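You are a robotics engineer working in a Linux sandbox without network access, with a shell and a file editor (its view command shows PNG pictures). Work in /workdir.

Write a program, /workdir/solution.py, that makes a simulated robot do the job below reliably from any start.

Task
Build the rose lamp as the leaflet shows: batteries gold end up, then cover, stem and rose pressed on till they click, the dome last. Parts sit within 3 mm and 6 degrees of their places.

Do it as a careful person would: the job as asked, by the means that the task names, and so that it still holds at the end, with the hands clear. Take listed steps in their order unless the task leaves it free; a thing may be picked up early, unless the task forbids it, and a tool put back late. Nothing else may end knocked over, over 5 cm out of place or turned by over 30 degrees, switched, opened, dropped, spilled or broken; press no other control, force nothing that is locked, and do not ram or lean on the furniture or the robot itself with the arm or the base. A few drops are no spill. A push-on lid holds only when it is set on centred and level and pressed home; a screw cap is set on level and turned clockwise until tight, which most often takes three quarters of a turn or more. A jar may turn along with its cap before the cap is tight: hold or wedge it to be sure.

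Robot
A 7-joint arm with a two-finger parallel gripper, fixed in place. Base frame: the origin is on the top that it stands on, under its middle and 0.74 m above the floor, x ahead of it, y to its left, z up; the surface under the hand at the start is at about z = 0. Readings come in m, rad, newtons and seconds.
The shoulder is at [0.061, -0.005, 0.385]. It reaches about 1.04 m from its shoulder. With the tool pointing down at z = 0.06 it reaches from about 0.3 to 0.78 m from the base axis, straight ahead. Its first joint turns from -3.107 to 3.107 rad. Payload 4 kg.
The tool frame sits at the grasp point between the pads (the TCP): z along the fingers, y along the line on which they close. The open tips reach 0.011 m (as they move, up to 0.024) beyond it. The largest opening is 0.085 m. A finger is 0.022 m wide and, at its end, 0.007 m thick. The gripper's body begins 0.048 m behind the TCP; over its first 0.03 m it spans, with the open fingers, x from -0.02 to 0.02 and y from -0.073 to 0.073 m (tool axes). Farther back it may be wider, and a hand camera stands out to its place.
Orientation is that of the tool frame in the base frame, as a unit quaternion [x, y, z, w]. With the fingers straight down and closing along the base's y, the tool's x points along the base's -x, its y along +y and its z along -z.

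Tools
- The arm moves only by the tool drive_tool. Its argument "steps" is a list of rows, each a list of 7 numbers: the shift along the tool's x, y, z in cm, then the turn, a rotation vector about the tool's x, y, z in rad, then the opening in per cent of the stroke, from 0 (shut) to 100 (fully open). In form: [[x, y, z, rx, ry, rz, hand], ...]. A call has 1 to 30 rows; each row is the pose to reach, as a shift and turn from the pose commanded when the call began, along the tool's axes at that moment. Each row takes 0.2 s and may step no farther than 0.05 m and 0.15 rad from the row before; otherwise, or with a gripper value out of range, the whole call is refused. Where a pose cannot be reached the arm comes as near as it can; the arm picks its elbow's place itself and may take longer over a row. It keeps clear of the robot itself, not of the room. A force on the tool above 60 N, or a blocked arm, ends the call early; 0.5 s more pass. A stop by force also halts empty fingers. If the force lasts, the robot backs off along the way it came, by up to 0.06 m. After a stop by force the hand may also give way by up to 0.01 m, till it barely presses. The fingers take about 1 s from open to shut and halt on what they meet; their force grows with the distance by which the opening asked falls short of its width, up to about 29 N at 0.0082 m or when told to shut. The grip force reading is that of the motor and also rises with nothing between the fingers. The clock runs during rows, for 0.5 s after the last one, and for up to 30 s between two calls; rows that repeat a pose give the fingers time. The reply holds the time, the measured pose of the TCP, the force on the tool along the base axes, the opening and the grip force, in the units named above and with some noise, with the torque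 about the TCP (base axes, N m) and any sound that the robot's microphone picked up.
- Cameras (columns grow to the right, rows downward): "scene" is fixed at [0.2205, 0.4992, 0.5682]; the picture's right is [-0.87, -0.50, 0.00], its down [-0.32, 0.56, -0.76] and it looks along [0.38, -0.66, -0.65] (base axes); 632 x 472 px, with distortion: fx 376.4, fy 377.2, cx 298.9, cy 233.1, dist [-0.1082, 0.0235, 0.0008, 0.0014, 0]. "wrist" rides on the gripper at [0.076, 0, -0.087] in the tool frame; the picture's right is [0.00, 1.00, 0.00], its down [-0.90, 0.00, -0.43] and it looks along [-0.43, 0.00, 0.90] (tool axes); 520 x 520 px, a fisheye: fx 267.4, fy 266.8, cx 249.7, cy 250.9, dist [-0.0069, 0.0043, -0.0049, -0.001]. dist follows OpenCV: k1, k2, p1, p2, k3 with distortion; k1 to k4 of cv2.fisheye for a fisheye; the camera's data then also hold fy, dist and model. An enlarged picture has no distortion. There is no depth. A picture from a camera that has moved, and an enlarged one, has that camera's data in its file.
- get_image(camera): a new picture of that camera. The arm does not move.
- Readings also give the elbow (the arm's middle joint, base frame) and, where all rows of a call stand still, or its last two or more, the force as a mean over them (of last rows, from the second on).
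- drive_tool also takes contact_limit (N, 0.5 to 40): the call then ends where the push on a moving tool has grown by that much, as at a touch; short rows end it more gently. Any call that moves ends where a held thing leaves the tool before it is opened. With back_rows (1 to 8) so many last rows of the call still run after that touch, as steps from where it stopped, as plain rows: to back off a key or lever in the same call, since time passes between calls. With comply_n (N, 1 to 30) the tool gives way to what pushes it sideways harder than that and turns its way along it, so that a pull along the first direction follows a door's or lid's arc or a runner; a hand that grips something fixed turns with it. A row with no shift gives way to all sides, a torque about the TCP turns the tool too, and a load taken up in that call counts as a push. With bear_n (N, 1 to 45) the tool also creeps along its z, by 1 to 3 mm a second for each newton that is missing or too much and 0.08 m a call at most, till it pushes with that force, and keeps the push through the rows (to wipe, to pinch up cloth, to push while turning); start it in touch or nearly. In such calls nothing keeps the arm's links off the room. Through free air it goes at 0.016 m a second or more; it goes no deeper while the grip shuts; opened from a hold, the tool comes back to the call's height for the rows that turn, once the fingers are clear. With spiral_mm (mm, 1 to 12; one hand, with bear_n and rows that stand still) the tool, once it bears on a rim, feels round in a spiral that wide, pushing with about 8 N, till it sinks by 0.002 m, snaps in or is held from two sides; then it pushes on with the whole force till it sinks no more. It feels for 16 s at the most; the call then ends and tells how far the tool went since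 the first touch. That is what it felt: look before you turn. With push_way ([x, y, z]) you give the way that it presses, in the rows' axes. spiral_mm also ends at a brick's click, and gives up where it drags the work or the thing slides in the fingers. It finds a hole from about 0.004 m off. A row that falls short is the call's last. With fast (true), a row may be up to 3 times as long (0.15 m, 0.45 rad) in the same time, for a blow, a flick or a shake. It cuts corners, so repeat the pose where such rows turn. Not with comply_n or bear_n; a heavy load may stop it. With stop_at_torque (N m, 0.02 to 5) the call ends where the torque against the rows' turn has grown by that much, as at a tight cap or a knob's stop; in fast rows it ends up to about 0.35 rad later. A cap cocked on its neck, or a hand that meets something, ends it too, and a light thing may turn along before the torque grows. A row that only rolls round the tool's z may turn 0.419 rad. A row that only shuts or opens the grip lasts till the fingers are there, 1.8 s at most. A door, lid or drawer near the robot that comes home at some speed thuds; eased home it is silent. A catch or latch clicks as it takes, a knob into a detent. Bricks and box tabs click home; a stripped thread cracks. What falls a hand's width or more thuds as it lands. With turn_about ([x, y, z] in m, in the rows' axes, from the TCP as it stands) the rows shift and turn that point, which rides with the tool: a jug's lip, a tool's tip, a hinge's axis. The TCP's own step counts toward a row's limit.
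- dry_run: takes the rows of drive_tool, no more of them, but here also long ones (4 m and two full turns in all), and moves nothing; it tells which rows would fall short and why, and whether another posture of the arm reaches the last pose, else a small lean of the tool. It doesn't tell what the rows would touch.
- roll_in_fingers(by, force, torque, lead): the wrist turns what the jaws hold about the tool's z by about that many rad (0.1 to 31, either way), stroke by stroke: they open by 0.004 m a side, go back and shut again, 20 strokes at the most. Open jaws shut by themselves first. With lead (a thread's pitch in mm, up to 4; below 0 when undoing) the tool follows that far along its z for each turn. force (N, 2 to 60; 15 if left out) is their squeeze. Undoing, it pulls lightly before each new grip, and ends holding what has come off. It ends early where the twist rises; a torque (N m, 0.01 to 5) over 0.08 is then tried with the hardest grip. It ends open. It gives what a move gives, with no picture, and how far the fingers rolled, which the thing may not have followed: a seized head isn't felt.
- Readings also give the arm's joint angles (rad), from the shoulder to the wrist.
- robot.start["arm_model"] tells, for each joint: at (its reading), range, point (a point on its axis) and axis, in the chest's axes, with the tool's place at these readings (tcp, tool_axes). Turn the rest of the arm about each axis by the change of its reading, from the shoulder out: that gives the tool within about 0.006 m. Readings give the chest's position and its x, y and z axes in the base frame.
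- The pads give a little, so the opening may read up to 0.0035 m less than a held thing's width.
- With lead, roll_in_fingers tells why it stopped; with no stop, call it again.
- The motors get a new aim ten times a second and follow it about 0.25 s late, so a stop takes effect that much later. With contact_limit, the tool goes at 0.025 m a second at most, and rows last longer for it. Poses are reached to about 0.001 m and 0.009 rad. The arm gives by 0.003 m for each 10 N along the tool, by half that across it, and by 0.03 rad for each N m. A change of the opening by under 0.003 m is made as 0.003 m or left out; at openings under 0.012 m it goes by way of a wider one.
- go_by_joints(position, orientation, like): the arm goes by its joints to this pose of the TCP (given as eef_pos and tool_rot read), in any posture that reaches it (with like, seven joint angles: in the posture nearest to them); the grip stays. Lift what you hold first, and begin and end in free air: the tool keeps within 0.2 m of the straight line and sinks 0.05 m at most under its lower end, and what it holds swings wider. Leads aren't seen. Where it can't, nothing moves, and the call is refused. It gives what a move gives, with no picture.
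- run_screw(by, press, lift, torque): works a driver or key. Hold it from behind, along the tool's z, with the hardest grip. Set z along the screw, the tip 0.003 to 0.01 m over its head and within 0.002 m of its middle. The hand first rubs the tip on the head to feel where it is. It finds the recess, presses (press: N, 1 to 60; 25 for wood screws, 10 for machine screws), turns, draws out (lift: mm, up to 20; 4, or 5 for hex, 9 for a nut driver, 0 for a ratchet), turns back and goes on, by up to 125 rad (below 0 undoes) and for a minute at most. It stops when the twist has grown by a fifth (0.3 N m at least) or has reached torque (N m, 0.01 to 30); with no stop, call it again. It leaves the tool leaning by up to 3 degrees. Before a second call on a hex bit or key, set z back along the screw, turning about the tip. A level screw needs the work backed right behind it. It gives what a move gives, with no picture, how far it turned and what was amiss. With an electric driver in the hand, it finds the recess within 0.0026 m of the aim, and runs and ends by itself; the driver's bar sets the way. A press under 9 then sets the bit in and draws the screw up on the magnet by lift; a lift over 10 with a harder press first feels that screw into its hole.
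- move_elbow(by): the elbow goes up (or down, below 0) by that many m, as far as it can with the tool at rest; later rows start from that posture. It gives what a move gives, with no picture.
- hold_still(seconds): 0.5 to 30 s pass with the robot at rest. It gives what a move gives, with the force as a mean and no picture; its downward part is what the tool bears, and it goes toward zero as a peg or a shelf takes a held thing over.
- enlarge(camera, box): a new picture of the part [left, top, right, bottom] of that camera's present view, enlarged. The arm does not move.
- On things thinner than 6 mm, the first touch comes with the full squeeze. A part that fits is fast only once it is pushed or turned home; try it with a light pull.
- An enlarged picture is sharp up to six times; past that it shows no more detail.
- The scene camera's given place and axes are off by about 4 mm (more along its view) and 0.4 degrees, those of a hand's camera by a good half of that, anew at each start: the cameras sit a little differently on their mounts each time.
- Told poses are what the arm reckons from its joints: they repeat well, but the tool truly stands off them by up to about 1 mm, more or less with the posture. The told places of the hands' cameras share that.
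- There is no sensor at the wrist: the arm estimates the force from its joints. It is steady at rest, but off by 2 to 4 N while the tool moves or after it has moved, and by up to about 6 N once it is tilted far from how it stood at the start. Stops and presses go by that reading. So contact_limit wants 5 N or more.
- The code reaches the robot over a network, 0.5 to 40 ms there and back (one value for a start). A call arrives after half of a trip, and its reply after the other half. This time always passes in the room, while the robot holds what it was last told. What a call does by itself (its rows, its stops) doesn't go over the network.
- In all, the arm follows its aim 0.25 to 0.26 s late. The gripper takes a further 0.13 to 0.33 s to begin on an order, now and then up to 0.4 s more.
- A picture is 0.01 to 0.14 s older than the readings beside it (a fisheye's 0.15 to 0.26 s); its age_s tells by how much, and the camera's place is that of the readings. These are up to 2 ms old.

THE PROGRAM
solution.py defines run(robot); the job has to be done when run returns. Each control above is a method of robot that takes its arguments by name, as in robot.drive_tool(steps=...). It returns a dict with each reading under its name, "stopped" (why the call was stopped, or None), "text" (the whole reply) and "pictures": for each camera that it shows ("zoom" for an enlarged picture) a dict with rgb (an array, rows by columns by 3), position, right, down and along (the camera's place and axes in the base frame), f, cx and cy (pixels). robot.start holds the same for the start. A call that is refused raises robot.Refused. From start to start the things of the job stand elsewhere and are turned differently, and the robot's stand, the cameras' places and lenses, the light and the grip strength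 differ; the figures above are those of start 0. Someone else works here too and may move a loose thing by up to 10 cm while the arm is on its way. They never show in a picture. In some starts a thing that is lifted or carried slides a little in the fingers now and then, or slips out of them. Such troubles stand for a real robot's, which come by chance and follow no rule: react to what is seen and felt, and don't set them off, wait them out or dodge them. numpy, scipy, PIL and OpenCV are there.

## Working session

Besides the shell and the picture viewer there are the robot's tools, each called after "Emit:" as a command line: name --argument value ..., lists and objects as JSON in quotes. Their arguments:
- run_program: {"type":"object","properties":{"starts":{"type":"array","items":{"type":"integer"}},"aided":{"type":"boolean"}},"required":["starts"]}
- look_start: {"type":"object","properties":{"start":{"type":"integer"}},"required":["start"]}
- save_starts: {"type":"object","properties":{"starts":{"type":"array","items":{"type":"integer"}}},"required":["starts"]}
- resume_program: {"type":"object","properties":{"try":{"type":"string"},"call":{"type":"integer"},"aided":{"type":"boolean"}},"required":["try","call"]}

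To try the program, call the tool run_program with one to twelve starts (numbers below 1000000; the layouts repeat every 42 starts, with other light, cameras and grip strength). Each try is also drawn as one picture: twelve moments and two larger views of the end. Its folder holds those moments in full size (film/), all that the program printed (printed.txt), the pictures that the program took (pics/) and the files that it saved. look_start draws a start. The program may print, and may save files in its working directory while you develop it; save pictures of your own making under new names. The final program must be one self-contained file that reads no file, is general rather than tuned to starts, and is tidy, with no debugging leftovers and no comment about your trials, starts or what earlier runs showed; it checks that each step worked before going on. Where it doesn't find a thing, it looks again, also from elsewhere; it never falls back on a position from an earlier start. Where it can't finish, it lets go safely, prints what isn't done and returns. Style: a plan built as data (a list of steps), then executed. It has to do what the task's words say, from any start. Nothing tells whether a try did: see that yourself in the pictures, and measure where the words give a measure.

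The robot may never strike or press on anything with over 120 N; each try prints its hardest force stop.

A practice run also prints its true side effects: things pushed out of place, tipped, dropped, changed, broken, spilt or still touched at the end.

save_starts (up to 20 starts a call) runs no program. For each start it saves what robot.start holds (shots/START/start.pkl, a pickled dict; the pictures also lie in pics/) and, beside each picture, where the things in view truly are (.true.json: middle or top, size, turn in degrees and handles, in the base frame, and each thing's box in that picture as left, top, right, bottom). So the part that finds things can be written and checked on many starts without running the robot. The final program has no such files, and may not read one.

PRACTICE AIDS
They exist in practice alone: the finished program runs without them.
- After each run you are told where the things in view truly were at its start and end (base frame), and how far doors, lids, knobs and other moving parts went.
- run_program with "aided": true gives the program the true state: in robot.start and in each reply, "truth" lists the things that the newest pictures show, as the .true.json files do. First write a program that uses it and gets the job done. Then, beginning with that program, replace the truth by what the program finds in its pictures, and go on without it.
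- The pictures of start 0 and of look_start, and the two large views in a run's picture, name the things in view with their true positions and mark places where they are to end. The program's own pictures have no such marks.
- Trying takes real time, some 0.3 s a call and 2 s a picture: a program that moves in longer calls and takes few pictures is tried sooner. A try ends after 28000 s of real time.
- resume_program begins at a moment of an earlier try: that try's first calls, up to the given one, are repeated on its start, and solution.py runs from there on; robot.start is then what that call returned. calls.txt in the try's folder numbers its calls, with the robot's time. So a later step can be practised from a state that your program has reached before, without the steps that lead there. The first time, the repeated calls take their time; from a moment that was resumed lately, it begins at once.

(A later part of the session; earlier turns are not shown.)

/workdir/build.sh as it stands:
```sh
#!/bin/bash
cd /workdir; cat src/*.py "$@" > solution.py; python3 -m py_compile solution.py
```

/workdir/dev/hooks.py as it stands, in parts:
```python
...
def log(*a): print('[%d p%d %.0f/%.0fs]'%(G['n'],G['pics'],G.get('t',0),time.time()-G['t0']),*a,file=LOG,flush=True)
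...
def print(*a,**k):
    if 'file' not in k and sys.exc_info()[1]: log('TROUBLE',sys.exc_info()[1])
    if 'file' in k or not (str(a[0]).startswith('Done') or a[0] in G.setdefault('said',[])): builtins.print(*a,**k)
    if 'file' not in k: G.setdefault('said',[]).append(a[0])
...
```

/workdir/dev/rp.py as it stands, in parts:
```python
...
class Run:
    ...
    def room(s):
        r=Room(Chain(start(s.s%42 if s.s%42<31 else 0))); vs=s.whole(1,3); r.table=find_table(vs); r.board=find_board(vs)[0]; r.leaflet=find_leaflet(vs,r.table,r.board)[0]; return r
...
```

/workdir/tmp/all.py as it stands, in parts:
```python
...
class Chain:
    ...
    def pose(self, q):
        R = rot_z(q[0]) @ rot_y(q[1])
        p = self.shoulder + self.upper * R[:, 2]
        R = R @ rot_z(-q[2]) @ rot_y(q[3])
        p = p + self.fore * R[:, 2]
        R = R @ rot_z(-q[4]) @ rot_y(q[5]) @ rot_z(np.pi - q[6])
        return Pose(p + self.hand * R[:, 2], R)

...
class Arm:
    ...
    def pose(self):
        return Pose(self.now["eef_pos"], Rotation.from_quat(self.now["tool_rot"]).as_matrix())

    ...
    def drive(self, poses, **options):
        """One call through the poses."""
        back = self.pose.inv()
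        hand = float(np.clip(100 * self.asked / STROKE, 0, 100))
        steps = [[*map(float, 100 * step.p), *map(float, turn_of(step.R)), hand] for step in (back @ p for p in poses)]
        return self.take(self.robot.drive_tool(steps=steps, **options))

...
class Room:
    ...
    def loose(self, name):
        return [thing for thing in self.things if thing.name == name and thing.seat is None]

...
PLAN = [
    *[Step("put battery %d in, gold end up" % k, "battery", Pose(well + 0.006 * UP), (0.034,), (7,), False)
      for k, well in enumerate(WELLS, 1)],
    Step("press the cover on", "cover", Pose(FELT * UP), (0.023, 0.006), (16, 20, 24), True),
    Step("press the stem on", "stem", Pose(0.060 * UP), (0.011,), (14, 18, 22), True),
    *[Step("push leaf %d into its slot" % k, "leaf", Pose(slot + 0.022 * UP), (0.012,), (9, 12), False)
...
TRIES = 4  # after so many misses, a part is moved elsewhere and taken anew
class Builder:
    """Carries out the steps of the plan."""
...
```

Emit:
run_program --starts '[91,88,92,93,94,96]' --aided true

```text
start 91: the program ran to its end; ended at 1271 s after 767 calls; force stops 0; side effects: none; picture: runs/031_start91/film.png
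truly, at the start (base frame, m): lamp base middle [0.216, 0.285, 0.02], turned 172.0 degrees; battery middle [0.166, 0.644, 0.025], turned 55.0 degrees; battery middle [0.231, 0.671, 0.025], turned 102.0 degrees; battery middle [0.313, 0.703, 0.025], turned 10.0 degrees; leaf pick middle [0.35, 0.605, 0.042], turned -90.0 degrees; leaf pick middle [0.35, 0.545, 0.042], turned -90.0 degrees; lamp dome middle [0.374, 0.214, 0.072], turned 90.0 degrees; battery cover middle [0.42, 0.5, 0.037], turned -90.0 degrees; light stem middle [0.421, 0.672, 0.006], turned 166.0 degrees; lamp rose middle [0.303, 0.497, 0.038], turned 4.0 degrees; lamp parts board middle [0.32, 0.545, 0.009], turned -90.0 degrees
truly, at the end (base frame, m): lamp base middle [0.217, 0.285, 0.02], turned 172.0 degrees; leaf pick middle [0.254, 0.28, 0.058], turned 172.0 degrees; leaf pick middle [0.178, 0.291, 0.058], turned -8.0 degrees; lamp dome middle [0.217, 0.285, 0.099], turned 113.0 degrees; battery cover middle [0.217, 0.285, 0.053], turned 118.0 degrees; lamp rose middle [0.217, 0.285, 0.113], turned 18.0 degrees; lamp parts board middle [0.32, 0.545, 0.009], turned -90.0 degrees; rose lamp leaflet middle [0.578, 0.472, 0.133], turned -90.0 degrees
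press the cover on: a part is no longer where it was
press the stem on: the stem goes in without a click, so it may be upside down

start 88: the program ran to its end; ended at 1351 s after 829 calls; force stops 0; side effects: none; picture: runs/031_start88/film.png
truly, at the start (base frame, m): lamp base middle [0.348, -0.142, 0.02], turned -5.0 degrees; battery middle [0.593, -0.013, 0.025], turned 165.0 degrees; battery middle [0.644, -0.039, 0.025], turned -40.0 degrees; battery middle [0.707, -0.136, 0.025], turned -10.0 degrees; leaf pick middle [0.605, -0.3, 0.042], turned -180.0 degrees; leaf pick middle [0.545, -0.3, 0.042], turned 180.0 degrees; lamp dome middle [0.182, -0.286, 0.072], turned -164.0 degrees; battery cover middle [0.5, -0.37, 0.037], turned 180.0 degrees; light stem middle [0.675, -0.237, 0.006], turned 94.0 degrees; lamp rose middle [0.589, -0.375, 0.038], turned 135.0 degrees; rose lamp leaflet middle [0.45, -0.533, 0.133], turned -179.0 degrees; lamp parts board middle [0.545, -0.27, 0.009], turned -180.0 degrees
truly, at the end (base frame, m): lamp base middle [0.348, -0.142, 0.02], turned -5.0 degrees; leaf pick middle [0.386, -0.146, 0.058], turned -5.0 degrees; leaf pick middle [0.31, -0.139, 0.058], turned 175.0 degrees; lamp dome middle [0.349, -0.142, 0.099], turned -130.0 degrees; battery cover middle [0.348, -0.142, 0.053], turned 159.0 degrees; lamp rose middle [0.348, -0.142, 0.113], turned -115.0 degrees; lamp parts board middle [0.545, -0.27, 0.009], turned -180.0 degrees; rose lamp leaflet middle [0.45, -0.533, 0.133], turned -179.0 degrees
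press the stem on: the base is no longer where it was
press the stem on: the stem goes in without a click, so it may be upside down

start 92: the program ran to its end; ended at 937 s after 617 calls; force stops 0; side effects: none; picture: runs/031_start92/film.png
truly, at the start (base frame, m): lamp base middle [0.335, 0.173, 0.02], turned 4.0 degrees; battery middle [0.599, 0.414, 0.025], turned 151.0 degrees; battery middle [0.412, 0.43, 0.025], turned -96.0 degrees; battery middle [0.447, 0.352, 0.025], turned 88.0 degrees; leaf pick middle [0.64, 0.286, 0.042], turned -135.0 degrees; leaf pick middle [0.598, 0.244, 0.042], turned -135.0 degrees; lamp dome middle [0.401, -0.036, 0.072], turned -125.0 degrees; battery cover middle [0.615, 0.163, 0.037], turned -135.0 degrees; light stem middle [0.516, 0.262, 0.029], turned -135.0 degrees; lamp rose middle [0.574, 0.467, 0.02], turned -168.0 degrees; rose lamp leaflet middle [0.693, 0.007, 0.133], turned -135.0 degrees
truly, at the end (base frame, m): lamp base middle [0.335, 0.173, 0.02], turned 4.0 degrees; leaf pick middle [0.373, 0.176, 0.058], turned -176.0 degrees; leaf pick middle [0.297, 0.17, 0.058], turned 4.0 degrees; lamp dome middle [0.336, 0.174, 0.099], turned -104.0 degrees; battery cover middle [0.335, 0.173, 0.053], turned -150.0 degrees; light stem middle [0.335, 0.173, 0.082], turned -138.0 degrees; lamp rose middle [0.335, 0.173, 0.113], turned -36.0 degrees; lamp parts board middle [0.576, 0.265, 0.009], turned -135.0 degrees; rose lamp leaflet middle [0.693, 0.007, 0.133], turned -135.0 degrees

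start 93: the program ran to its end; ended at 1156 s after 735 calls; force stops 0; side effects: none; picture: runs/031_start93/film.png
truly, at the start (base frame, m): lamp base middle [0.485, 0.123, 0.02], turned 41.0 degrees; battery middle [0.557, 0.462, 0.025], turned 34.0 degrees; battery middle [0.631, 0.46, 0.025], turned 106.0 degrees; battery middle [0.518, 0.355, 0.025], turned -102.0 degrees; leaf pick middle [0.711, 0.286, 0.042], turned -135.0 degrees; leaf pick middle [0.668, 0.244, 0.042], turned -135.0 degrees; lamp dome middle [0.377, -0.034, 0.072], turned -155.0 degrees; battery cover middle [0.686, 0.163, 0.037], turned -135.0 degrees; light stem middle [0.723, 0.396, 0.006], turned 96.0 degrees; lamp rose middle [0.771, 0.325, 0.02], turned -47.0 degrees; lamp parts board middle [0.647, 0.265, 0.009], turned -135.0 degrees; rose lamp leaflet middle [0.763, 0.007, 0.133], turned -135.0 degrees
truly, at the end (base frame, m): lamp base middle [0.415, 0.132, 0.02], turned 41.0 degrees; leaf pick middle [0.445, 0.157, 0.058], turned 42.0 degrees; leaf pick middle [0.387, 0.106, 0.058], turned 42.0 degrees; lamp dome middle [0.415, 0.132, 0.099], turned -129.0 degrees; battery cover middle [0.415, 0.132, 0.053], turned -19.0 degrees; light stem middle [0.416, 0.132, 0.082], turned 92.0 degrees; lamp rose middle [0.416, 0.132, 0.113], turned 108.0 degrees; lamp parts board middle [0.647, 0.265, 0.009], turned -135.0 degrees; rose lamp leaflet middle [0.763, 0.007, 0.133], turned -135.0 degrees
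press the stem on: the stem goes in without a click, so it may be upside down

start 94: the program ran to its end; ended at 1322 s after 836 calls; force stops 0; side effects: none; picture: runs/031_start94/film.png
truly, at the start (base frame, m): lamp base middle [0.378, -0.044, 0.02], turned -19.0 degrees; battery middle [0.785, -0.035, 0.025], turned 120.0 degrees; battery middle [0.686, 0.046, 0.025], turned 3.0 degrees; battery middle [0.595, -0.06, 0.029], turned -180.0 degrees; leaf pick middle [0.705, -0.2, 0.042], turned -180.0 degrees; leaf pick middle [0.645, -0.2, 0.042], turned -180.0 degrees; lamp dome middle [0.311, -0.212, 0.072], turned -167.0 degrees; battery cover middle [0.6, -0.27, 0.037], turned -180.0 degrees; light stem middle [0.777, -0.255, 0.006], turned -153.0 degrees; lamp rose middle [0.801, -0.111, 0.02], turned 173.0 degrees; lamp parts board middle [0.645, -0.17, 0.009], turned -180.0 degrees
truly, at the end (base frame, m): lamp base middle [0.378, -0.044, 0.02], turned -19.0 degrees; leaf pick middle [0.342, -0.031, 0.058], turned 160.0 degrees; leaf pick middle [0.415, -0.056, 0.058], turned 161.0 degrees; lamp dome middle [0.379, -0.044, 0.099], turned -130.0 degrees; battery cover middle [0.378, -0.044, 0.053], turned -106.0 degrees; light stem middle [0.378, -0.044, 0.082], turned 50.0 degrees; lamp rose middle [0.378, -0.044, 0.113], turned 16.0 degrees; lamp parts board middle [0.645, -0.17, 0.009], turned -180.0 degrees; rose lamp leaflet middle [0.558, -0.427, 0.133], turned 180.0 degrees
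press the stem on: the part slipped out of the fingers
press the stem on: the stem goes in without a click, so it may be upside down

start 96: the program ran to its end; ended at 1229 s after 773 calls; force stops 0; side effects: none; picture: runs/031_start96/film.png
truly, at the start (base frame, m): lamp base middle [0.44, 0.153, 0.02], turned -51.0 degrees; battery middle [0.698, 0.409, 0.025], turned 100.0 degrees; battery middle [0.493, 0.427, 0.025], turned -116.0 degrees; battery middle [0.534, 0.307, 0.029], turned -135.0 degrees; leaf pick middle [0.711, 0.286, 0.042], turned -135.0 degrees; leaf pick middle [0.668, 0.244, 0.042], turned -135.0 degrees; lamp dome middle [0.424, -0.095, 0.072], turned 170.0 degrees; battery cover middle [0.686, 0.162, 0.037], turned -135.0 degrees; light stem middle [0.791, 0.31, 0.006], turned -46.0 degrees; lamp rose middle [0.677, 0.348, 0.038], turned -131.0 degrees
truly, at the end (base frame, m): lamp base middle [0.481, 0.082, 0.02], turned -53.0 degrees; leaf pick middle [0.504, 0.051, 0.058], turned 126.0 degrees; leaf pick middle [0.458, 0.113, 0.058], turned 127.0 degrees; lamp dome middle [0.48, 0.082, 0.099], turned -166.0 degrees; battery cover middle [0.481, 0.082, 0.053], turned 125.0 degrees; light stem middle [0.481, 0.082, 0.082], turned 75.0 degrees; lamp rose middle [0.482, 0.082, 0.113], turned -8.0 degrees; rose lamp leaflet middle [0.763, 0.007, 0.133], turned -135.0 degrees; lamp parts board middle [0.647, 0.265, 0.009], turned -135.0 degrees
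press the stem on: the stem goes in without a click, so it may be upside down
```

```bash
cd /workdir; cat > dev/ok.py <<'E'
# strict check from the log: three snaps, true tilts of the seated parts
import re,glob,sys
for f in sorted(glob.glob(f'/workdir/runs/{sys.argv[1]}*/log.txt')):
    L=open(f).read(); out=[]
    for part in L.split(' STEP ')[1:]:
        m=re.findall(r'seated (\S+) (\S+) (\S+) shares[^\n]*tilt \d+/(\d+)',part)
        out.append((m[-1][3] if m else '?')+'*'*len(re.findall('snap',part)))
    tr=[x[:44] for x in re.findall(r'TROUBLE (.*)',L)]
    print(f.split('/')[-2],' '.join(out),'| %d put, %d drag, %d spiral'%(L.count('put down'),L.count('dragged'),L.count('spiral')),L.strip().split('\n')[-1].split(']')[0][1:],'|',len(tr),'troubles')
E
python3 dev/ok.py 031; python3 dev/ok.py 030; python3 dev/ok.py 029; sed -n '/STEP press the stem/,/STEP push leaf 1/p' runs/031_start88/log.txt | sed 's/drive_tool //; s/ rot \[[^]]*\]//' | grep -v "board\|DRIFT" | cut -c1-150
```

```text
031_start88 0 0 0 0* 1* 0 0 1* 0 | 2 put, 0 drag, 0 spiral 829 p185 1351/1072s | 5 troubles
031_start91 0 0 0 0* 1* 0 0 0* 0 | 2 put, 0 drag, 0 spiral 767 p173 1270/965s | 2 troubles
031_start92 0 0 0 0* 1* 0 0 0* 0 | 0 put, 0 drag, 1 spiral 617 p142 938/850s | 0 troubles
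031_start93 0 0 0 0* 1* 0 0 1* 0 | 1 put, 0 drag, 1 spiral 735 p159 1156/892s | 1 troubles
031_start94 0 0 0 0* 1* 0 0 1* 0 | 2 put, 0 drag, 1 spiral 836 p178 1322/1014s | 3 troubles
031_start96 0 0 0 0* 0* 0 0 1* 0 | 2 put, 0 drag, 1 spiral 773 p166 1229/953s | 1 troubles
030_start85 0 0 0 0* 0* 0 0 1* 0 | 0 put, 0 drag, 0 spiral 631 p142 996/1160s | 0 troubles
030_start86 0 0 0 0* 0* 0 0 0* 0 | 0 put, 0 drag, 1 spiral 595 p132 976/1116s | 0 troubles
030_start87 0 0 0 0* 1* 0 0 1* 0 | 1 put, 0 drag, 1 spiral 644 p145 1054/1153s | 0 troubles
030_start88 0 0 0 0* 2* 0 0 4* 0 | 0 put, 0 drag, 0 spiral 691 p159 1151/1317s | 0 troubles
030_start89 0 0 0 0* 0* 0 0 1* 0 | 0 put, 0 drag, 3 spiral 722 p169 1178/1213s | 6 troubles
030_start90 0 0 0 0* 0* 0 0 0* 0 | 0 put, 0 drag, 0 spiral 644 p147 1050/1080s | 0 troubles
030_start91 0 0 0 0* 2* 0 0 1* 0 | 1 put, 4 drag, 1 spiral 880 p199 1498/1395s | 1 troubles
030_start92 0 0 0 0* 0* 0 0 4* 0 | 0 put, 0 drag, 2 spiral 625 p142 951/1047s | 0 troubles
030_start93 0 0 0 0* 1* 0 0 0* 0 | 1 put, 0 drag, 2 spiral 651 p149 1043/1166s | 1 troubles
030_start94 0 0 0 0* 1* 0 0 0* 0 | 0 put, 0 drag, 0 spiral 667 p144 1061/1147s | 0 troubles
030_start95 0 0 0 0* 0* 0 0 1* 0 | 0 put, 0 drag, 0 spiral 703 p162 1109/1181s | 1 troubles
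030_start96 0 0 0 0* 1* 0 0 0* 0 | 1 put, 0 drag, 1 spiral 687 p152 1121/1176s | 0 troubles
029_start101 0 0 0 0* 1* 0 0 0* ? | 1 put, 0 drag, 2 spiral 1378 p293 2025/1787s | 13 troubles
029_start103 0 0 0 0* 180 0 0 0 0 | 0 put, 0 drag, 1 spiral 798 p178 1311/1320s | 3 troubles
029_start104 0 0 0 0* 1* 0 0 0* 0 | 1 put, 0 drag, 1 spiral 1017 p232 1646/1592s | 9 troubles
029_start105 0 0 0 0* 2* 0 0 0* 0 | 2 put, 0 drag, 1 spiral 888 p197 1445/1446s | 3 troubles
029_start106 0 0 0 0* 0* 0 0 1* 0 | 1 put, 0 drag, 0 spiral 768 p171 1242/1375s | 1 troubles
029_start109 0 0 0 0* 1* 0 0 1* 0 | 2 put, 0 drag, 0 spiral 909 p195 1441/1450s | 4 troubles
029_start111 0 0 0 0* 0* 0 0 1* 0 | 0 put, 0 drag, 0 spiral 824 p185 1305/1354s | 3 troubles
029_start114 0 0 0 0* 0* 0 0 1* 0 | 0 put, 0 drag, 0 spiral 708 p151 1099/1205s | 1 troubles
029_start43 0 0 0 0* 0* 0 0 0* 0 | 0 put, 0 drag, 0 spiral 985 p217 1518/1538s | 7 troubles
029_start44 0 0 0 0* 0* 0 0 1* 0 | 0 put, 0 drag, 2 spiral 800 p176 1280/1307s | 4 troubles
029_start71 0 0 0 0* 0* 0 0 1* 0 | 0 put, 0 drag, 0 spiral 683 p151 1063/1120s | 1 troubles
029_start84 0 0 0 0* 1* 0 0 1* 0 | 2 put, 0 drag, 0 spiral 1035 p233 1631/1613s | 10 troubles
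[308 p72 486/378s] STEP press the stem on
[324 p77 515/413s]   FLIPPED
[324 p77 515/413s]   measure stem True floor 0.0 share 0.45 err[0.3 0.  0. ] tilt 90/91 yaw -86/94.0 
[324 p77 515/488s]   pick stem w12 c0.5 lean 10 roll -0 ease 0.47 op 19 to [ 349.  -141.9   60. ]
[335 p78 559/502s]   picked: last look share 0.41 moved [-0.1 -0.3  0. ] op 12.5 g 34.8
[335 p78 559/502s]   insert c2.0 lean 80 roll 0 ease 0.65 op 28
[340 p79 567/508s]    hold share 0.47 best 0.47 moved [0.  0.1 0.3] err[ 0.3 -0.  -0.2] tilt 1/179 yaw -106/72.0
[358 p84 600/544s]   measure base True floor 0.0 share 0.87 err[0.8 0.1 0. ] tilt 0/0 yaw -5/-5.0 [-0.9  1.   3.7  6.7 -0.1  6. ]
[358 p84 600/544s] TROUBLE the base is no longer where it was
[359 p84 605/546s]   insert c2.0 lean 79 roll 0 ease 0.65 op 28
[362 p85 610/551s]    hold share 0.48 best 0.48 moved [ 0.1 -0.1 -0. ] err[ 0.   0.4 -0.5] tilt 0/179 yaw -106/71.0
[381 p90 643/585s]   measure base True floor 0.0 share 0.88 err[0.9 0.1 0. ] tilt 0/0 yaw -5/-5.0 [-0.9  1.   3.7  6.7 -0.1  6. ]
[381 p90 643/585s] TROUBLE the base is no longer where it was
[382 p90 648/587s]   insert c2.0 lean 79 roll 0 ease 0.63 op 28
[385 p91 653/591s]    hold share 0.47 best 0.47 moved [ 0.1  0.  -0. ] err[0.5 0.5 0.4] tilt 1/180 yaw -109/69.0
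[404 p96 685/618s]   measure base True floor 0.0 share 0.83 err[0.9 0.  0. ] tilt 0/0 yaw -5/-5.0 [-0.9  1.   3.7  6.7 -0.1  6. ]
[404 p96 685/618s] TROUBLE the base is no longer where it was
[405 p96 688/620s]   insert c2.0 lean 79 roll 0 ease 0.68 op 28
[410 p97 695/625s]    hold share 0.49 best 0.49 moved [-0.3 -0.   0.5] err[ 0.5 -0.1  0.2] tilt 0/180 yaw -99/79.0
[428 p102 727/651s]   measure base True floor 0.0 share 0.80 err[0.8 0.  0. ] tilt 0/0 yaw -5/-5.0 [-0.9  1.   3.7  6.7 -0.1  6. ]
[428 p102 727/651s] TROUBLE the base is no longer where it was
[429 p102 732/654s]   put down c0.1 lean 11 roll -0 ease 0.62 op 28 [569.    9.1   6. ] [ 0.5 -0.9  0. ]
[436 p103 743/662s]    hold share 0.53 best 0.53 moved [-0.2  0.6 -0.8] err[ 1.1 -0.4  0. ] tilt 91/90 yaw -61/27.0
[441 p103 754/667s]       {'contact_limit': 5} p [583.2 -16.1  28. ] F [1.4, 1.9, 1.5] op 12.5  touch 
[465 p109 792/699s]   FLIPPED
[465 p109 792/699s]   measure stem True floor 0.0 share 0.44 err[1.4 0.8 0. ] tilt 90/91 yaw -61/37.0 
[465 p109 792/700s]   pick stem w12 c0.9 lean 50 roll -0 ease 0.34 op 28 to [ 348.8 -142.    60. ]
[480 p110 820/713s]   picked: last look share 0.45 moved [0. 0. 0.] op 12.5 g 34.8
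[480 p110 820/713s]   insert c0.5 lean 40 roll -0 ease 0.86 op 28
[485 p111 829/720s]    hold share 0.41 best 0.44 moved [-0.2  0.1  0.6] err[-0.1 -0.4 -0.3] tilt 0/179 yaw 113/-71.0
[487 p112 830/722s]    base share 0.65 moved [-0.7  0.6  0. ] err[0.2 0.3 0. ] tilt 0/0 yaw -5/-5.0
[490 p113 834/725s]    hold share 0.44 best 0.46 moved [ 0.1 -0.1 -0.4] err[ 0.2 -0.1 -0.1] tilt 0/178 yaw 113/-72.0
[492 p114 835/727s]    base share 0.69 moved [-0.3  0.4  0. ] err[0.  0.5 0. ] tilt 0/0 yaw -5/-5.0
[495 p114 842/731s]       {'bear_n': 14} p [ 355.5 -160.    99.6] F [1.4, 1.5, 14.3] op 12.2  
[496 p114 845/733s]       {'bear_n': 18} p [ 355.5 -159.6   99.3] F [1.1, 1.4, 16.7] op 12.2  
[497 p114 847/735s]       {'bear_n': 22} p [ 355.5 -159.6   99.2] F [0.7, 1.3, 21.2] op 12.2  
[497 p114 847/735s] TROUBLE the stem goes in without a click, so it may be upside down
[499 p114 850/737s]   put down c0.8 lean 50 roll -0 ease 0.51 op 28 [580.  58.   6.] [0. 1. 0.]
[506 p115 861/744s]    hold share 0.53 best 0.53 moved [-0.4  0.   1.1] err[-0.3  0.6 -1.1] tilt 89/89 yaw 90/172.0
[535 p121 908/776s]   measure stem True floor 0.0 share 0.34 err[0.7 0.5 0. ] tilt 90/91 yaw -90/-174.0 
[535 p121 908/776s]   pick stem w12 c0.8 lean 50 roll -0 ease 0.43 op 28 to [ 348.  -141.5   60. ]
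[547 p122 927/784s]   picked: last look share 0.55 moved [ 0.1 -0.2  0. ] op 11.5 g 34.3
[547 p122 927/784s]   insert c0.5 lean 40 roll -0 ease 0.87 op 28
[554 p123 938/792s]    hold share 0.93 best 0.93 moved [-0.4  0.1  1. ] err[-0.2 -0.1 -0.2] tilt 0/1 yaw 14/25.0
[556 p124 939/793s]    base share 0.76 moved [-0.1 -0.5  0. ] err[ 0. -0.  0.] tilt 0/0 yaw -6/-5.0
[559 p125 942/797s]    hold share 0.85 best 0.87 moved [-0.4  0.1 -0.1] err[-0.7 -0.1 -0.7] tilt 0/1 yaw 14/25.0
[561 p126 943/798s]    base share 0.71 moved [-0.4 -0.2  0. ] err[-0.2 -0.2  0. ] tilt 0/0 yaw -6/-5.0
[566 p126 951/803s]       {'contact_limit': 9} p [ 368.1 -137.2  103.7] F [0.2, 3.5, 1.4] op 11.5  touch 
[567 p126 953/805s]       {'bear_n': 14} p [ 368.1 -137.3   98.6] F [-0.5, 3.5, 13.1] op 11.5  snap
[567 p126 953/805s]   inserted True left [ 0.1 -0.3 -0.3] F [-0.5, 3.5, 13.1]
[582 p129 971/816s]   seated 0.4 0.9 0.5 shares 0.30 0.26 err[ 1.2 -0.3  0.9] tilt 1/1 yaw -5/24.0
[582 p129 971/816s] STEP push leaf 1 into its slot
```

```bash
cd /workdir; cat > dev/dragt.py <<'E'

# ---- test: drag the stem, the cover and the rose once before picking them up
_fetch=Builder.fetch
def fetch(s,step):
    if step.part in ('stem','rose','cover') and step.title not in G.setdefault('dragged',[]):
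        for th in s.room.loose(step.part):
            if th.pose.p[2]>th.floor-0.002: th.misses=TRIES
    return _fetch(s,step)
Builder.fetch=fetch
_drag=Builder.drag
def drag(s,th,a,e):
    G['dragged']+=[x.title for x in PLAN if x.part==th.name]; return _drag(s,th,a,e)
Builder.drag=drag
E
./build.sh dev/hooks.py dev/dragt.py
```

```text
(no output)
```

Emit:
run_program --starts '[97,98,99,100,129,133]' --aided true

```text
start 97: the program ran to its end; ended at 1373 s after 822 calls; force stops 0; side effects: none; picture: runs/032_start97/film.png
truly, at the start (base frame, m): lamp base middle [0.338, 0.059, 0.02], turned -156.0 degrees; battery middle [0.669, 0.299, 0.025], turned -135.0 degrees; battery middle [0.459, 0.419, 0.025], turned 14.0 degrees; battery middle [0.499, 0.202, 0.029], turned -135.0 degrees; leaf pick middle [0.675, 0.18, 0.042], turned -135.0 degrees; leaf pick middle [0.633, 0.138, 0.042], turned -135.0 degrees; lamp dome middle [0.356, -0.173, 0.072], turned 156.0 degrees; battery cover middle [0.651, 0.057, 0.037], turned -135.0 degrees; light stem middle [0.628, 0.356, 0.006], turned 62.0 degrees; lamp rose middle [0.702, 0.237, 0.02], turned 144.0 degrees; rose lamp leaflet middle [0.716, -0.111, 0.133], turned -136.0 degrees; lamp parts board middle [0.612, 0.159, 0.009], turned -135.0 degrees
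truly, at the end (base frame, m): lamp base middle [0.338, 0.059, 0.02], turned -156.0 degrees; leaf pick middle [0.302, 0.044, 0.058], turned 23.0 degrees; leaf pick middle [0.373, 0.074, 0.058], turned -156.0 degrees; lamp dome middle [0.337, 0.059, 0.099], turned -161.0 degrees; battery cover middle [0.338, 0.059, 0.053], turned -60.0 degrees; light stem middle [0.338, 0.059, 0.082], turned 18.0 degrees; lamp rose middle [0.338, 0.059, 0.113], turned -113.0 degrees; lamp parts board middle [0.612, 0.159, 0.009], turned -135.0 degrees; rose lamp leaflet middle [0.716, -0.111, 0.133], turned -136.0 degrees

start 98: the program ran to its end; ended at 2059 s after 1148 calls; force stops 0; side effects: none; picture: runs/032_start98/film.png
truly, at the start (base frame, m): lamp base middle [0.4, 0.112, 0.02], turned -115.0 degrees; battery middle [0.626, 0.383, 0.025], turned 151.0 degrees; battery middle [0.455, 0.403, 0.025], turned 61.0 degrees; battery middle [0.465, 0.303, 0.025], turned 118.0 degrees; leaf pick middle [0.675, 0.251, 0.042], turned -135.0 degrees; leaf pick middle [0.633, 0.208, 0.042], turned -135.0 degrees; lamp dome middle [0.411, -0.105, 0.072], turned -55.0 degrees; battery cover middle [0.651, 0.127, 0.037], turned -135.0 degrees; light stem middle [0.552, 0.226, 0.029], turned -135.0 degrees; lamp rose middle [0.692, 0.369, 0.02], turned -114.0 degrees; lamp parts board middle [0.612, 0.23, 0.009], turned -135.0 degrees; rose lamp leaflet middle [0.728, -0.028, 0.133], turned -135.0 degrees
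truly, at the end (base frame, m): lamp base middle [0.4, 0.112, 0.02], turned -115.0 degrees; battery middle [0.398, 0.13, 0.031], turned -13.0 degrees; battery middle [0.416, 0.105, 0.031], turned -15.0 degrees; battery middle [0.34, 0.447, 0.025], turned -12.0 degrees; leaf pick middle [0.675, 0.251, 0.042], turned -135.0 degrees; leaf pick middle [0.633, 0.208, 0.042], turned -135.0 degrees; lamp dome middle [0.426, -0.049, 0.072], turned -56.0 degrees; battery cover middle [0.651, 0.127, 0.037], turned -135.0 degrees; light stem middle [0.552, 0.226, 0.029], turned -135.0 degrees; lamp rose middle [0.692, 0.369, 0.02], turned -114.0 degrees; lamp parts board middle [0.612, 0.23, 0.009], turned -135.0 degrees
put battery 1 in, gold end up: the base is no longer where it was
put battery 2 in, gold end up: the base is no longer where it was
put battery 3 in, gold end up: the base is no longer where it was
put battery 3 in, gold end up: the battery has slid in the fingers
put battery 3 in, gold end up: the battery touched down early
put battery 3 in, gold end up: the part slipped out of the fingers
put battery 3 in, gold end up: the battery does not sit right
put battery 3 in, gold end up: the fingers did not shut on the battery
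put battery 3 in, gold end up: a part is no longer where it was
put battery 3 in, gold end up: the battery can't be got at
put battery 3 in, gold end up: the battery is no longer where it was
Stopped: it failed too often. Not done: put battery 3 in, gold end up; press the cover on; press the stem on; push leaf 1 into its slot; push leaf 2 into its slot; press the rose on; set the dome over it all.

start 99: the program ran to its end; ended at 1336 s after 824 calls; force stops 0; side effects: none; picture: runs/032_start99/film.png
truly, at the start (base frame, m): lamp base middle [0.409, 0.171, 0.02], turned -146.0 degrees; battery middle [0.468, 0.548, 0.025], turned 163.0 degrees; battery middle [0.478, 0.459, 0.025], turned -164.0 degrees; battery middle [0.705, 0.42, 0.025], turned -168.0 degrees; leaf pick middle [0.675, 0.322, 0.042], turned -135.0 degrees; leaf pick middle [0.633, 0.279, 0.042], turned -135.0 degrees; lamp dome middle [0.399, -0.03, 0.072], turned 131.0 degrees; battery cover middle [0.651, 0.198, 0.037], turned -135.0 degrees; light stem middle [0.732, 0.363, 0.006], turned -75.0 degrees; lamp rose middle [0.518, 0.392, 0.038], turned -47.0 degrees; lamp parts board middle [0.612, 0.301, 0.009], turned -135.0 degrees
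truly, at the end (base frame, m): lamp base middle [0.409, 0.172, 0.02], turned -145.0 degrees; leaf pick middle [0.378, 0.15, 0.058], turned 34.0 degrees; leaf pick middle [0.441, 0.194, 0.058], turned 35.0 degrees; lamp dome middle [0.41, 0.172, 0.099], turned 160.0 degrees; battery cover middle [0.409, 0.172, 0.053], turned 175.0 degrees; lamp rose middle [0.409, 0.172, 0.113], turned 41.0 degrees; lamp parts board middle [0.612, 0.301, 0.009], turned -135.0 degrees; rose lamp leaflet middle [0.742, 0.059, 0.133], turned -134.0 degrees
push leaf 2 into its slot: the leaf has slid in the fingers

start 100: the program ran to its end; ended at 1199 s after 754 calls; force stops 0; side effects: none; picture: runs/032_start100/film.png
truly, at the start (base frame, m): lamp base middle [0.424, 0.159, 0.02], turned -44.0 degrees; battery middle [0.542, 0.515, 0.025], turned 81.0 degrees; battery middle [0.593, 0.502, 0.025], turned 129.0 degrees; battery middle [0.667, 0.428, 0.025], turned -18.0 degrees; leaf pick middle [0.64, 0.357, 0.042], turned -135.0 degrees; leaf pick middle [0.598, 0.315, 0.042], turned -135.0 degrees; lamp dome middle [0.319, 0.033, 0.072], turned 40.0 degrees; battery cover middle [0.615, 0.233, 0.037], turned -135.0 degrees; light stem middle [0.516, 0.332, 0.029], turned -135.0 degrees; lamp rose middle [0.722, 0.39, 0.02], turned 0.0 degrees; lamp parts board middle [0.576, 0.336, 0.009], turned -135.0 degrees; rose lamp leaflet middle [0.705, 0.093, 0.133], turned -134.0 degrees
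truly, at the end (base frame, m): lamp base middle [0.424, 0.159, 0.02], turned -44.0 degrees; leaf pick middle [0.452, 0.132, 0.058], turned 136.0 degrees; leaf pick middle [0.397, 0.185, 0.058], turned 136.0 degrees; lamp dome middle [0.424, 0.16, 0.099], turned 62.0 degrees; battery cover middle [0.424, 0.159, 0.053], turned -157.0 degrees; light stem middle [0.424, 0.159, 0.082], turned -144.0 degrees; lamp rose middle [0.425, 0.159, 0.113], turned 172.0 degrees; rose lamp leaflet middle [0.705, 0.093, 0.133], turned -134.0 degrees; lamp parts board middle [0.576, 0.336, 0.009], turned -135.0 degrees

start 129: the program ran to its end; ended at 1255 s after 772 calls; force stops 0; side effects: none; picture: runs/032_start129/film.png
truly, at the start (base frame, m): lamp base middle [0.463, 0.155, 0.02], turned -140.0 degrees; battery middle [0.57, 0.433, 0.025], turned 169.0 degrees; battery middle [0.482, 0.438, 0.025], turned -138.0 degrees; battery middle [0.72, 0.371, 0.025], turned 76.0 degrees; leaf pick middle [0.711, 0.286, 0.042], turned -135.0 degrees; leaf pick middle [0.668, 0.244, 0.042], turned -135.0 degrees; lamp dome middle [0.342, -0.043, 0.072], turned -155.0 degrees; battery cover middle [0.686, 0.162, 0.037], turned -135.0 degrees; light stem middle [0.789, 0.316, 0.006], turned 127.0 degrees; lamp rose middle [0.626, 0.21, 0.038], turned 70.0 degrees; lamp parts board middle [0.647, 0.265, 0.009], turned -135.0 degrees
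truly, at the end (base frame, m): lamp base middle [0.463, 0.155, 0.02], turned -140.0 degrees; leaf pick middle [0.434, 0.13, 0.058], turned 39.0 degrees; leaf pick middle [0.493, 0.18, 0.058], turned 40.0 degrees; lamp dome middle [0.464, 0.155, 0.099], turned -123.0 degrees; battery cover middle [0.463, 0.155, 0.053], turned -107.0 degrees; light stem middle [0.463, 0.155, 0.082], turned -172.0 degrees; lamp rose middle [0.463, 0.155, 0.113], turned 163.0 degrees; lamp parts board middle [0.647, 0.265, 0.009], turned -135.0 degrees; rose lamp leaflet middle [0.75, -0.01, 0.133], turned -135.0 degrees

start 133: the program ran to its end; ended at 1428 s after 880 calls; force stops 0; side effects: none; picture: runs/032_start133/film.png
truly, at the start (base frame, m): lamp base middle [0.216, 0.285, 0.02], turned 172.0 degrees; battery middle [0.166, 0.644, 0.025], turned 55.0 degrees; battery middle [0.232, 0.671, 0.025], turned 102.0 degrees; battery middle [0.313, 0.703, 0.025], turned 10.0 degrees; leaf pick middle [0.35, 0.605, 0.042], turned -90.0 degrees; leaf pick middle [0.35, 0.545, 0.042], turned -90.0 degrees; lamp dome middle [0.374, 0.213, 0.072], turned 90.0 degrees; battery cover middle [0.42, 0.5, 0.037], turned -90.0 degrees; light stem middle [0.421, 0.672, 0.006], turned 166.0 degrees; lamp rose middle [0.303, 0.497, 0.038], turned 4.0 degrees; lamp parts board middle [0.32, 0.545, 0.009], turned -90.0 degrees; rose lamp leaflet middle [0.579, 0.472, 0.133], turned -90.0 degrees
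truly, at the end (base frame, m): lamp base middle [0.217, 0.286, 0.02], turned 172.0 degrees; leaf pick middle [0.255, 0.28, 0.058], turned 172.0 degrees; leaf pick middle [0.179, 0.291, 0.058], turned 172.0 degrees; lamp dome middle [0.217, 0.286, 0.099], turned 123.0 degrees; battery cover middle [0.217, 0.286, 0.053], turned -128.0 degrees; light stem middle [0.216, 0.285, 0.082], turned 39.0 degrees; lamp rose middle [0.216, 0.285, 0.113], turned -66.0 degrees; lamp parts board middle [0.32, 0.545, 0.009], turned -90.0 degrees; rose lamp leaflet middle [0.579, 0.472, 0.133], turned -90.0 degrees
push leaf 2 into its slot: the part slipped out of the fingers
set the dome over it all: the dome touched down early
```

```bash
cd /workdir; python3 dev/ok.py 032; sed 's/drive_tool //; s/ rot \[[^]]*\]//' runs/032_start98/log.txt | grep -v "  board" | cut -c1-165 | head -130
```

```text
032_start100 0 0 0 0* 0* 0 0 1* 0 | 1 put, 2 drag, 3 spiral 754 p162 1199/846s | 0 troubles
032_start129 0 0 0 0* 1* 0 0 3* 0 | 1 put, 3 drag, 2 spiral 772 p170 1255/904s | 0 troubles
032_start133 0 0 0 0* 1* 0 0 0* 0 | 0 put, 3 drag, 0 spiral 880 p194 1428/988s | 2 troubles
032_start97 0 0 0 0* 0* 0 0 0* 0 | 1 put, 3 drag, 0 spiral 822 p187 1373/935s | 0 troubles
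032_start98 0 0 90 | 5 put, 0 drag, 2 spiral 1148 p253 2059/1433s | 25 troubles
032_start99 0 0 0 0* 0* 0 0 1* 0 | 1 put, 3 drag, 2 spiral 824 p182 1336/943s | 3 troubles
[0 p0 0/0s] STEP put battery 1 in, gold end up
[16 p3 20/12s] fixtures [607.1 226.6  -0. ] 44.56973153430061 [-100.3 -170.1    0. ]
[47 p11 79/75s]   measure base True floor 0.0 share 0.25 err[ 1.  -2.5 -0. ] tilt 0/0 yaw 65/-115.0 [-0.1 -1.7 -1.2  0.8 -0.8 -2.6]
[63 p15 110/93s]   measure dome True floor 0.0 share 0.39 err[ 0.6 -2.7 -0.5] tilt 0/0 yaw -0/-56.0 
[79 p19 137/113s]   measure battery False floor 0.0 share 0.28 err[-1.1  2.   0.2] tilt 0/0 yaw 0/118.0 
[79 p19 137/113s]   found 7 ['base[401 110  20]', 'dome[427 -52  71]', 'cover[648 132  36]', 'rose[691 371  18]', 'leaf[669 253  42]', 'leaf[632 211  42]', 'battery[
[94 p24 162/132s]   measure battery True floor 0.0 share 0.21 err[-0.  -0.2  8.1] tilt 1/0 yaw 0/151.0 
[94 p24 162/132s]   found 1 ['battery[626 383  33]'] missing []
[102 p26 180/145s]   measure battery True floor 0.0 share 0.25 err[ 0.2 -1.2  7.8] tilt 1/0 yaw -0/61.0 
[102 p26 180/145s]   pick battery w14 c0.1 lean 9 roll -0 ease 0.82 op 30 to [385.1 116.9   6. ]
[113 p27 197/153s]   picked: last look share 0.20 moved [ 0.4  0.6 -0. ] op 14.0 g 31.9
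[113 p27 197/153s]   insert c0.1 lean 10 roll 0 ease 0.34 op 30
[116 p28 202/157s]    hold share 0.30 best 0.47 moved [-0.1  0.3  1.7] err[ 0.1 -1.   5. ] tilt 2/2 yaw -72/-10.0
[116 p28 202/157s]    DRIFT battery [ 1.5 -0.5  6.7] -1
[138 p33 234/186s]   measure base True floor 0.0 share 0.23 err[ 2.5 -0.7  0. ] tilt 0/0 yaw 65/-115.0 [-0.1 -1.7 -1.2  0.8 -0.8 -2.6]
[138 p33 234/186s] TROUBLE the base is no longer where it was
[139 p33 240/189s]   insert c0.1 lean 9 roll -0 ease 0.31 op 30
[142 p34 245/193s]    hold share 0.32 best 0.42 moved [-0.5  0.4 -0. ] err[-0.4 -0.6  6. ] tilt 1/1 yaw -65/-4.0
[142 p34 245/193s]    DRIFT battery [1.6 0.2 7.4] 0
[164 p39 276/223s]   measure base True floor 0.0 share 0.23 err[ 2.4 -0.5  0. ] tilt 0/0 yaw 65/-115.0 [-0.1 -1.7 -1.2  0.8 -0.8 -2.6]
[164 p39 276/223s] TROUBLE the base is no longer where it was
[165 p39 283/225s]   insert c0.1 lean 9 roll -0 ease 0.30 op 30
[170 p40 291/231s]    hold share 0.22 best 0.41 moved [0.2 0.1 0.2] err[-0.1 -1.1  6.3] tilt 0/1 yaw -70/-9.0
[170 p40 291/231s]    DRIFT battery [ 1.8 -0.4  7.9] 1
[189 p45 322/265s]   measure base True floor 0.0 share 0.26 err[-3.6 -1.9  0. ] tilt 0/0 yaw -115/-115.0 [-0.1 -1.7 -1.2  0.8 -0.8 -2.6]
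[189 p45 322/265s] TROUBLE the base is no longer where it was
[190 p45 331/267s]   insert c0.1 lean 9 roll -0 ease 0.35 op 30
[193 p46 334/270s]    hold share 0.08 best 0.39 moved [-1.5  0.6  4.9] err[-1.6 -2.6  1.6] tilt 1/1 yaw -65/-4.0
[193 p46 334/270s]    DRIFT battery [ 1.7 -0.6  7.7] 0
[195 p47 336/272s]    base share 0.74 moved [ 0.3 -0.4  0. ] err[-3.3 -2.3  0. ] tilt 0/0 yaw -115/-115.0
[198 p48 339/276s]    hold share 0.13 best 0.46 moved [-0.4 -0.3  0.3] err[-2.6 -1.9  0.9] tilt 1/2 yaw -65/-4.0
[198 p48 339/276s]    DRIFT battery [1.8 0.4 7.5] 0
[200 p49 340/277s]    base share 0.71 moved [0.3 0.2 0. ] err[-3.1 -2.1  0. ] tilt 0/0 yaw -115/-115.0
[207 p49 356/284s]       {'bear_n': 7} p [417.2 106.   76. ] F [0.4, 0.0, 5.7] op 14.0  
[207 p49 356/284s]   inserted False left [1.1 0.6 0.8] F [0.4, 0.0, 5.7]
[219 p52 370/295s]   seated 0.4 1.0 0.6 shares 0.34 0.16 err[ 2.1 -1.7  1.3] tilt 1/0 yaw -115/-5.0
[219 p52 370/295s] STEP put battery 2 in, gold end up
[235 p56 394/312s]   measure dome True floor 0.0 share 0.41 err[-1.7 -3.3 -0.5] tilt 0/0 yaw -0/-56.0 
[243 p58 410/325s]   measure battery True floor 0.0 share 0.26 err[-0.7 -1.6  7.8] tilt 1/0 yaw 0/118.0 
[251 p60 424/334s]   measure stem True floor 0.018 share 0.54 err[-2.3 -3.4  0. ] tilt 0/0 yaw -0/-135.0 
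[257 p62 436/343s]   measure battery True floor 0.0 share 0.26 err[-0.4 -1.2  8.1] tilt 1/0 yaw 0/151.0 
[267 p64 452/358s]   measure rose True floor 0.0 share 0.31 err[-2.  -1.7  5.1] tilt 4/0 yaw -0/-114.0 
[273 p66 464/367s]   measure battery True floor 0.0 share 0.25 err[ 0.7 -1.   8.1] tilt 1/0 yaw 0/151.0 
[273 p66 464/367s]   pick battery w14 c0.1 lean 11 roll 0 ease 0.68 op 30 to [400.8 127.7   6. ]
[284 p67 482/374s]   picked: last look share 0.23 moved [-0.   0.2  0. ] op 14.0 g 31.7
[284 p67 482/374s]   insert c0.1 lean 10 roll 0 ease 0.32 op 30
[288 p68 489/380s]    hold share 0.20 best 0.59 moved [0.8 1.5 5.5] err[-2.1 -0.2  2.8] tilt 1/2 yaw -170/-20.0
[288 p68 489/380s]    DRIFT battery [2.8 0.4 7.9] -2
[310 p73 527/418s]   measure base True floor 0.0 share 0.15 err[-1.9 -2.4  0. ] tilt 0/0 yaw -114/-115.0 [-0.1 -1.7 -1.2  0.8 -0.8 -2.6]
[310 p73 527/418s] TROUBLE the base is no longer where it was
[311 p73 536/421s]   insert c0.2 lean 11 roll -0 ease 0.34 op 30
[314 p74 540/426s]    hold share 0.18 best 0.61 moved [-0.3  0.1  0.4] err[-2.7 -0.2  3.1] tilt 0/0 yaw -175/-24.0
[314 p74 540/426s]    DRIFT battery [3.  0.3 8.3] 1
[333 p79 574/459s]   measure base True floor 0.0 share 0.15 err[-1. -3.  0.] tilt 0/0 yaw -112/-115.0 [-0.1 -1.7 -1.2  0.8 -0.8 -2.6]
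[333 p79 574/459s] TROUBLE the base is no longer where it was
[334 p79 580/461s]   insert c0.1 lean 11 roll -0 ease 0.36 op 30
[337 p80 585/466s]    hold share 0.22 best 0.61 moved [-0.1 -0.3  0.5] err[-2.6 -0.8  1.8] tilt 0/0 yaw -170/-19.0
[337 p80 585/466s]    DRIFT battery [ 2.3 -0.2  7.8] 2
[356 p85 618/505s]   measure base True floor 0.0 share 0.21 err[-0.4 -3.6  0. ] tilt 0/0 yaw -112/-115.0 [-0.1 -1.7 -1.2  0.8 -0.8 -2.6]
[356 p85 618/505s] TROUBLE the base is no longer where it was
[357 p85 626/508s]   insert c0.1 lean 12 roll -0 ease 0.39 op 30
[360 p86 630/513s]    hold share 0.28 best 0.55 moved [-0.   0.1  0.4] err[-3.  -0.2  1.5] tilt 0/0 yaw -164/-12.0
[360 p86 630/513s]    DRIFT battery [2.7 0.3 7.7] 2
[379 p91 664/553s]   measure base True floor 0.0 share 0.25 err[-3.6 -1.7  0. ] tilt 0/0 yaw -115/-115.0 [-0.1 -1.7 -1.2  0.8 -0.8 -2.6]
[379 p91 664/553s] TROUBLE the base is no longer where it was
[380 p91 673/556s]   put down c0.1 lean 12 roll -0 ease 0.85 op 30 [340. 440.   0.] [0. 0. 1.]
[384 p92 679/561s]    hold share 0.18 best 0.68 moved [-1.6 -0.   3.1] err[-1.4 -4.9 -1.1] tilt 0/0 yaw -90/62.0
[384 p92 679/561s]    DRIFT battery [3.1 0.1 7.7] 2
[410 p97 720/589s]   measure battery True floor 0.0 share 0.27 err[-0.  -1.   7.4] tilt 1/0 yaw 0/61.0 
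[410 p97 720/590s]   pick battery w14 c0.1 lean 10 roll -1 ease 0.80 op 30 to [395.  127.7   6. ]
[420 p98 740/597s]   picked: last look share 0.28 moved [ 0. -0. -0.] op 14.0 g 32.0
[420 p98 740/597s]   insert c0.1 lean 10 roll 0 ease 0.30 op 30
[423 p99 744/600s]    hold share 0.36 best 0.50 moved [1.2 0.1 1.4] err[ 0.  -0.8  5.5] tilt 0/1 yaw -77/-16.0
[423 p99 744/600s]    DRIFT battery [ 2.  -0.5  6.7] -1
[425 p100 745/601s]    base share 0.65 moved [-0.1  2.5  0. ] err[-3.6  0.8  0. ] tilt 0/0 yaw -115/-115.0
[428 p101 748/605s]    hold share 0.34 best 0.36 moved [-0.1  0.4  0.2] err[-0.4 -0.5  5.7] tilt 0/1 yaw -77/-16.0
[428 p101 748/605s]    DRIFT battery [ 2.4 -0.2  7.2] -1
[430 p102 749/606s]    base share 0.69 moved [-0.1 -0.   0. ] err[-3.7  0.8  0. ] tilt 0/0 yaw -115/-115.0
[435 p102 759/611s]       {'contact_limit': 9} p [396.8 130.4  85.1] F [0.3, 0.0, 3.2] op 14.0  touch 
[436 p102 764/615s]       {'bear_n': 7, 'spiral_mm': 4} p [398.7 130.2  65.3] F [-0.5, 0.3, 1.9] op 14.0  it sank and bears again, or is held from two sides 
[437 p102 766/616s]       {'bear_n': 7} p [398.7 130.3  65.3] F [-1.3, -0.1, 6.4] op 14.0  
[437 p102 766/616s]   inserted False left [ 2.3  0.4 -5.3] F [-1.3, -0.1, 6.4]
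[449 p105 781/626s]   seated 0.6 1.1 0.7 shares 0.36 0.17 err[ 2.  -1.5  1.4] tilt 1/0 yaw -115/-14.0
[449 p105 781/626s] STEP put battery 3 in, gold end up
[465 p109 804/639s]   measure dome True floor 0.0 share 0.42 err[-1.5 -3.4 -0.5] tilt 0/0 yaw 0/-56.0 
[473 p111 819/649s]   measure battery True floor 0.0 share 0.24 err[-0.7 -1.4  7.8] tilt 1/0 yaw 0/118.0 
[473 p111 819/649s]   pick battery w14 c0.1 lean 9 roll -0 ease 0.56 op 30 to [387.5 100.5   6. ]
[483 p112 836/656s]   picked: last look share 0.22 moved [ 0.5 -0.6 -0. ] op 14.0 g 31.7
[483 p112 836/656s]   insert c0.1 lean 10 roll -0 ease 0.31 op 30
[486 p113 841/660s]    hold share 0.26 best 0.39 moved [-0.6  0.8  1.4] err[0.5 0.1 6.3] tilt 2/1 yaw 65/-176.0
[486 p113 841/660s]    DRIFT battery [0.6 0.5 7.8] -1
[505 p118 870/687s]   measure base True floor 0.0 share 0.24 err[-3.5 -2.4  0. ] tilt 0/0 yaw -115/-115.0 [-0.1 -1.7 -1.2  0.8 -0.8 -2.6]
[505 p118 870/687s] TROUBLE the base is no longer where it was
[506 p118 878/690s]   insert c0.2 lean 8 roll -0 ease 0.25 op 30
[509 p119 881/693s]    hold share 0.27 best 0.50 moved [ 0.2 -0.4 -0.2] err[ 0.4 -0.7  6.4] tilt 0/1 yaw 59/177.0
[509 p119 881/693s]    DRIFT battery [ 1.3 -0.5  7.6] 1
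[511 p120 882/694s]    base share 0.62 moved [0.2 0.1 0. ] err[-3.4 -2.3  0. ] tilt 0/0 yaw -115/-115.0
[514 p121 886/697s]    hold share 0.25 best 0.51 moved [-2.9  0.6  5.7] err[-1.6 -2.7  1.4] tilt 1/1 yaw 59/177.0
[514 p121 886/697s]    DRIFT battery [ 0.6 -0.7  7.8] 1
[516 p122 887/699s] TROUBLE the battery has slid in the fingers
[518 p122 890/701s]   insert c0.2 lean 7 roll -0 ease 0.25 op 30
[521 p123 891/703s]    hold share 0.32 best 0.64 moved [-0.5  0.1  0.5] err[-2.  -3.   0.7] tilt 1/2 yaw 62/-180.0
[521 p123 891/703s]    DRIFT battery [ 0.5 -0.3  7.7] 1
[523 p124 893/705s]    base share 0.74 moved [ 0.2 -0.4  0. ] err[-3.  -2.8  0. ] tilt 0/0 yaw -115/-115.0
[526 p125 896/708s]    hold share 0.42 best 0.61 moved [ 2.5 -0.2 -6. ] err[ 0.3 -1.2  6.3] tilt 0/1 yaw 62/-179.0
[526 p125 896/708s]    DRIFT battery [ 0.9 -0.4  7.6] 1
[528 p126 897/710s] TROUBLE the battery has slid in the fingers
[530 p126 900/712s]   insert c0.3 lean 8 roll -0 ease 0.23 op 30
[533 p127 902/714s]    hold share 0.27 best 0.50 moved [ 0.2 -0.1  0.2] err[ 0.9 -0.5  6. ] tilt 0/1 yaw 65/-177.0
[533 p127 902/714s]    DRIFT battery [ 0.1 -0.1  7.6] 2
[535 p128 904/716s]    base share 0.78 moved [ 0.3 -0.1  0. ] err[-3.  -2.6  0. ] tilt 0/0 yaw -115/-115.0
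[538 p129 907/719s]    hold share 0.21 best 0.52 moved [-2.5  0.4  5.3] err[-2.  -2.5  1.5] tilt 1/1 yaw 65/-177.0
[538 p129 907/719s]    DRIFT battery [0.9 0.2 7.7] 1
[540 p130 908/721s] TROUBLE the battery has slid in the fingers
[542 p130 911/723s]   put down c0.1 lean 7 roll -0 ease 0.70 op 30 [340. 440.   0.] [0. 0. 1.]
[546 p131 916/727s]    hold share 0.37 best 0.69 moved [-0.9 -0.5  1.3] err[-1.4 -4.2 -0.4] tilt 1/1 yaw 90/-151.0
[546 p131 916/727s]    DRIFT battery [ 0.9 -0.1  7. ] 2
[572 p136 958/753s]   measure battery True floor 0.0 share 0.23 err[-0.2  0.   8.2] tilt 0/0 yaw -0/-152.0 
[572 p136 958/754s]   pick battery w14 c0.1 lean 10 roll -0 ease 0.79 op 30 to [382.9  99.3   6. ]
[585 p137 981/762s]   picked: last look share 0.29 moved [ 0.5 -1.  -0. ] op 14.0 g 31.5
[585 p137 981/762s]   insert c0.1 lean 10 roll -0 ease 0.29 op 30
[588 p138 986/766s]    hold share 0.19 best 0.28 moved [1.4 0.2 0.7] err[ 0.7 -0.9  7. ] tilt 0/2 yaw 2/-150.0
[588 p138 986/766s]    DRIFT battery [ 2.3 -1.1  7.6] -2
[590 p139 987/767s]    base share 0.64 moved [-0.1 -0.2  0. ] err[-2.8 -2.9  0. ] tilt 0/0 yaw -115/-115.0
[591 p139 990/769s]       {'contact_limit': 7} p [384.8 100.9 111.2] F [0.1, -1.1, 1.8] op 14.0  touch 
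[591 p139 990/769s] TROUBLE the battery touched down early
[593 p139 993/770s]   insert c0.1 lean 10 roll 0 ease 0.32 op 30
[596 p140 994/772s]    hold share 0.16 best 0.32 moved [ 0.2 -0.4  0. ] err[ 1.2  0.2 -0.5] tilt 0/3 yaw -2/-154.0
[596 p140 994/772s]    DRIFT battery [-1.  -0.6 -0.1] -3
[598 p141 996/774s]    base share 0.58 moved [-0.4  0.4  0. ] err[-3.2 -2.5  0. ] tilt 0/0 yaw -115/-115.0
```

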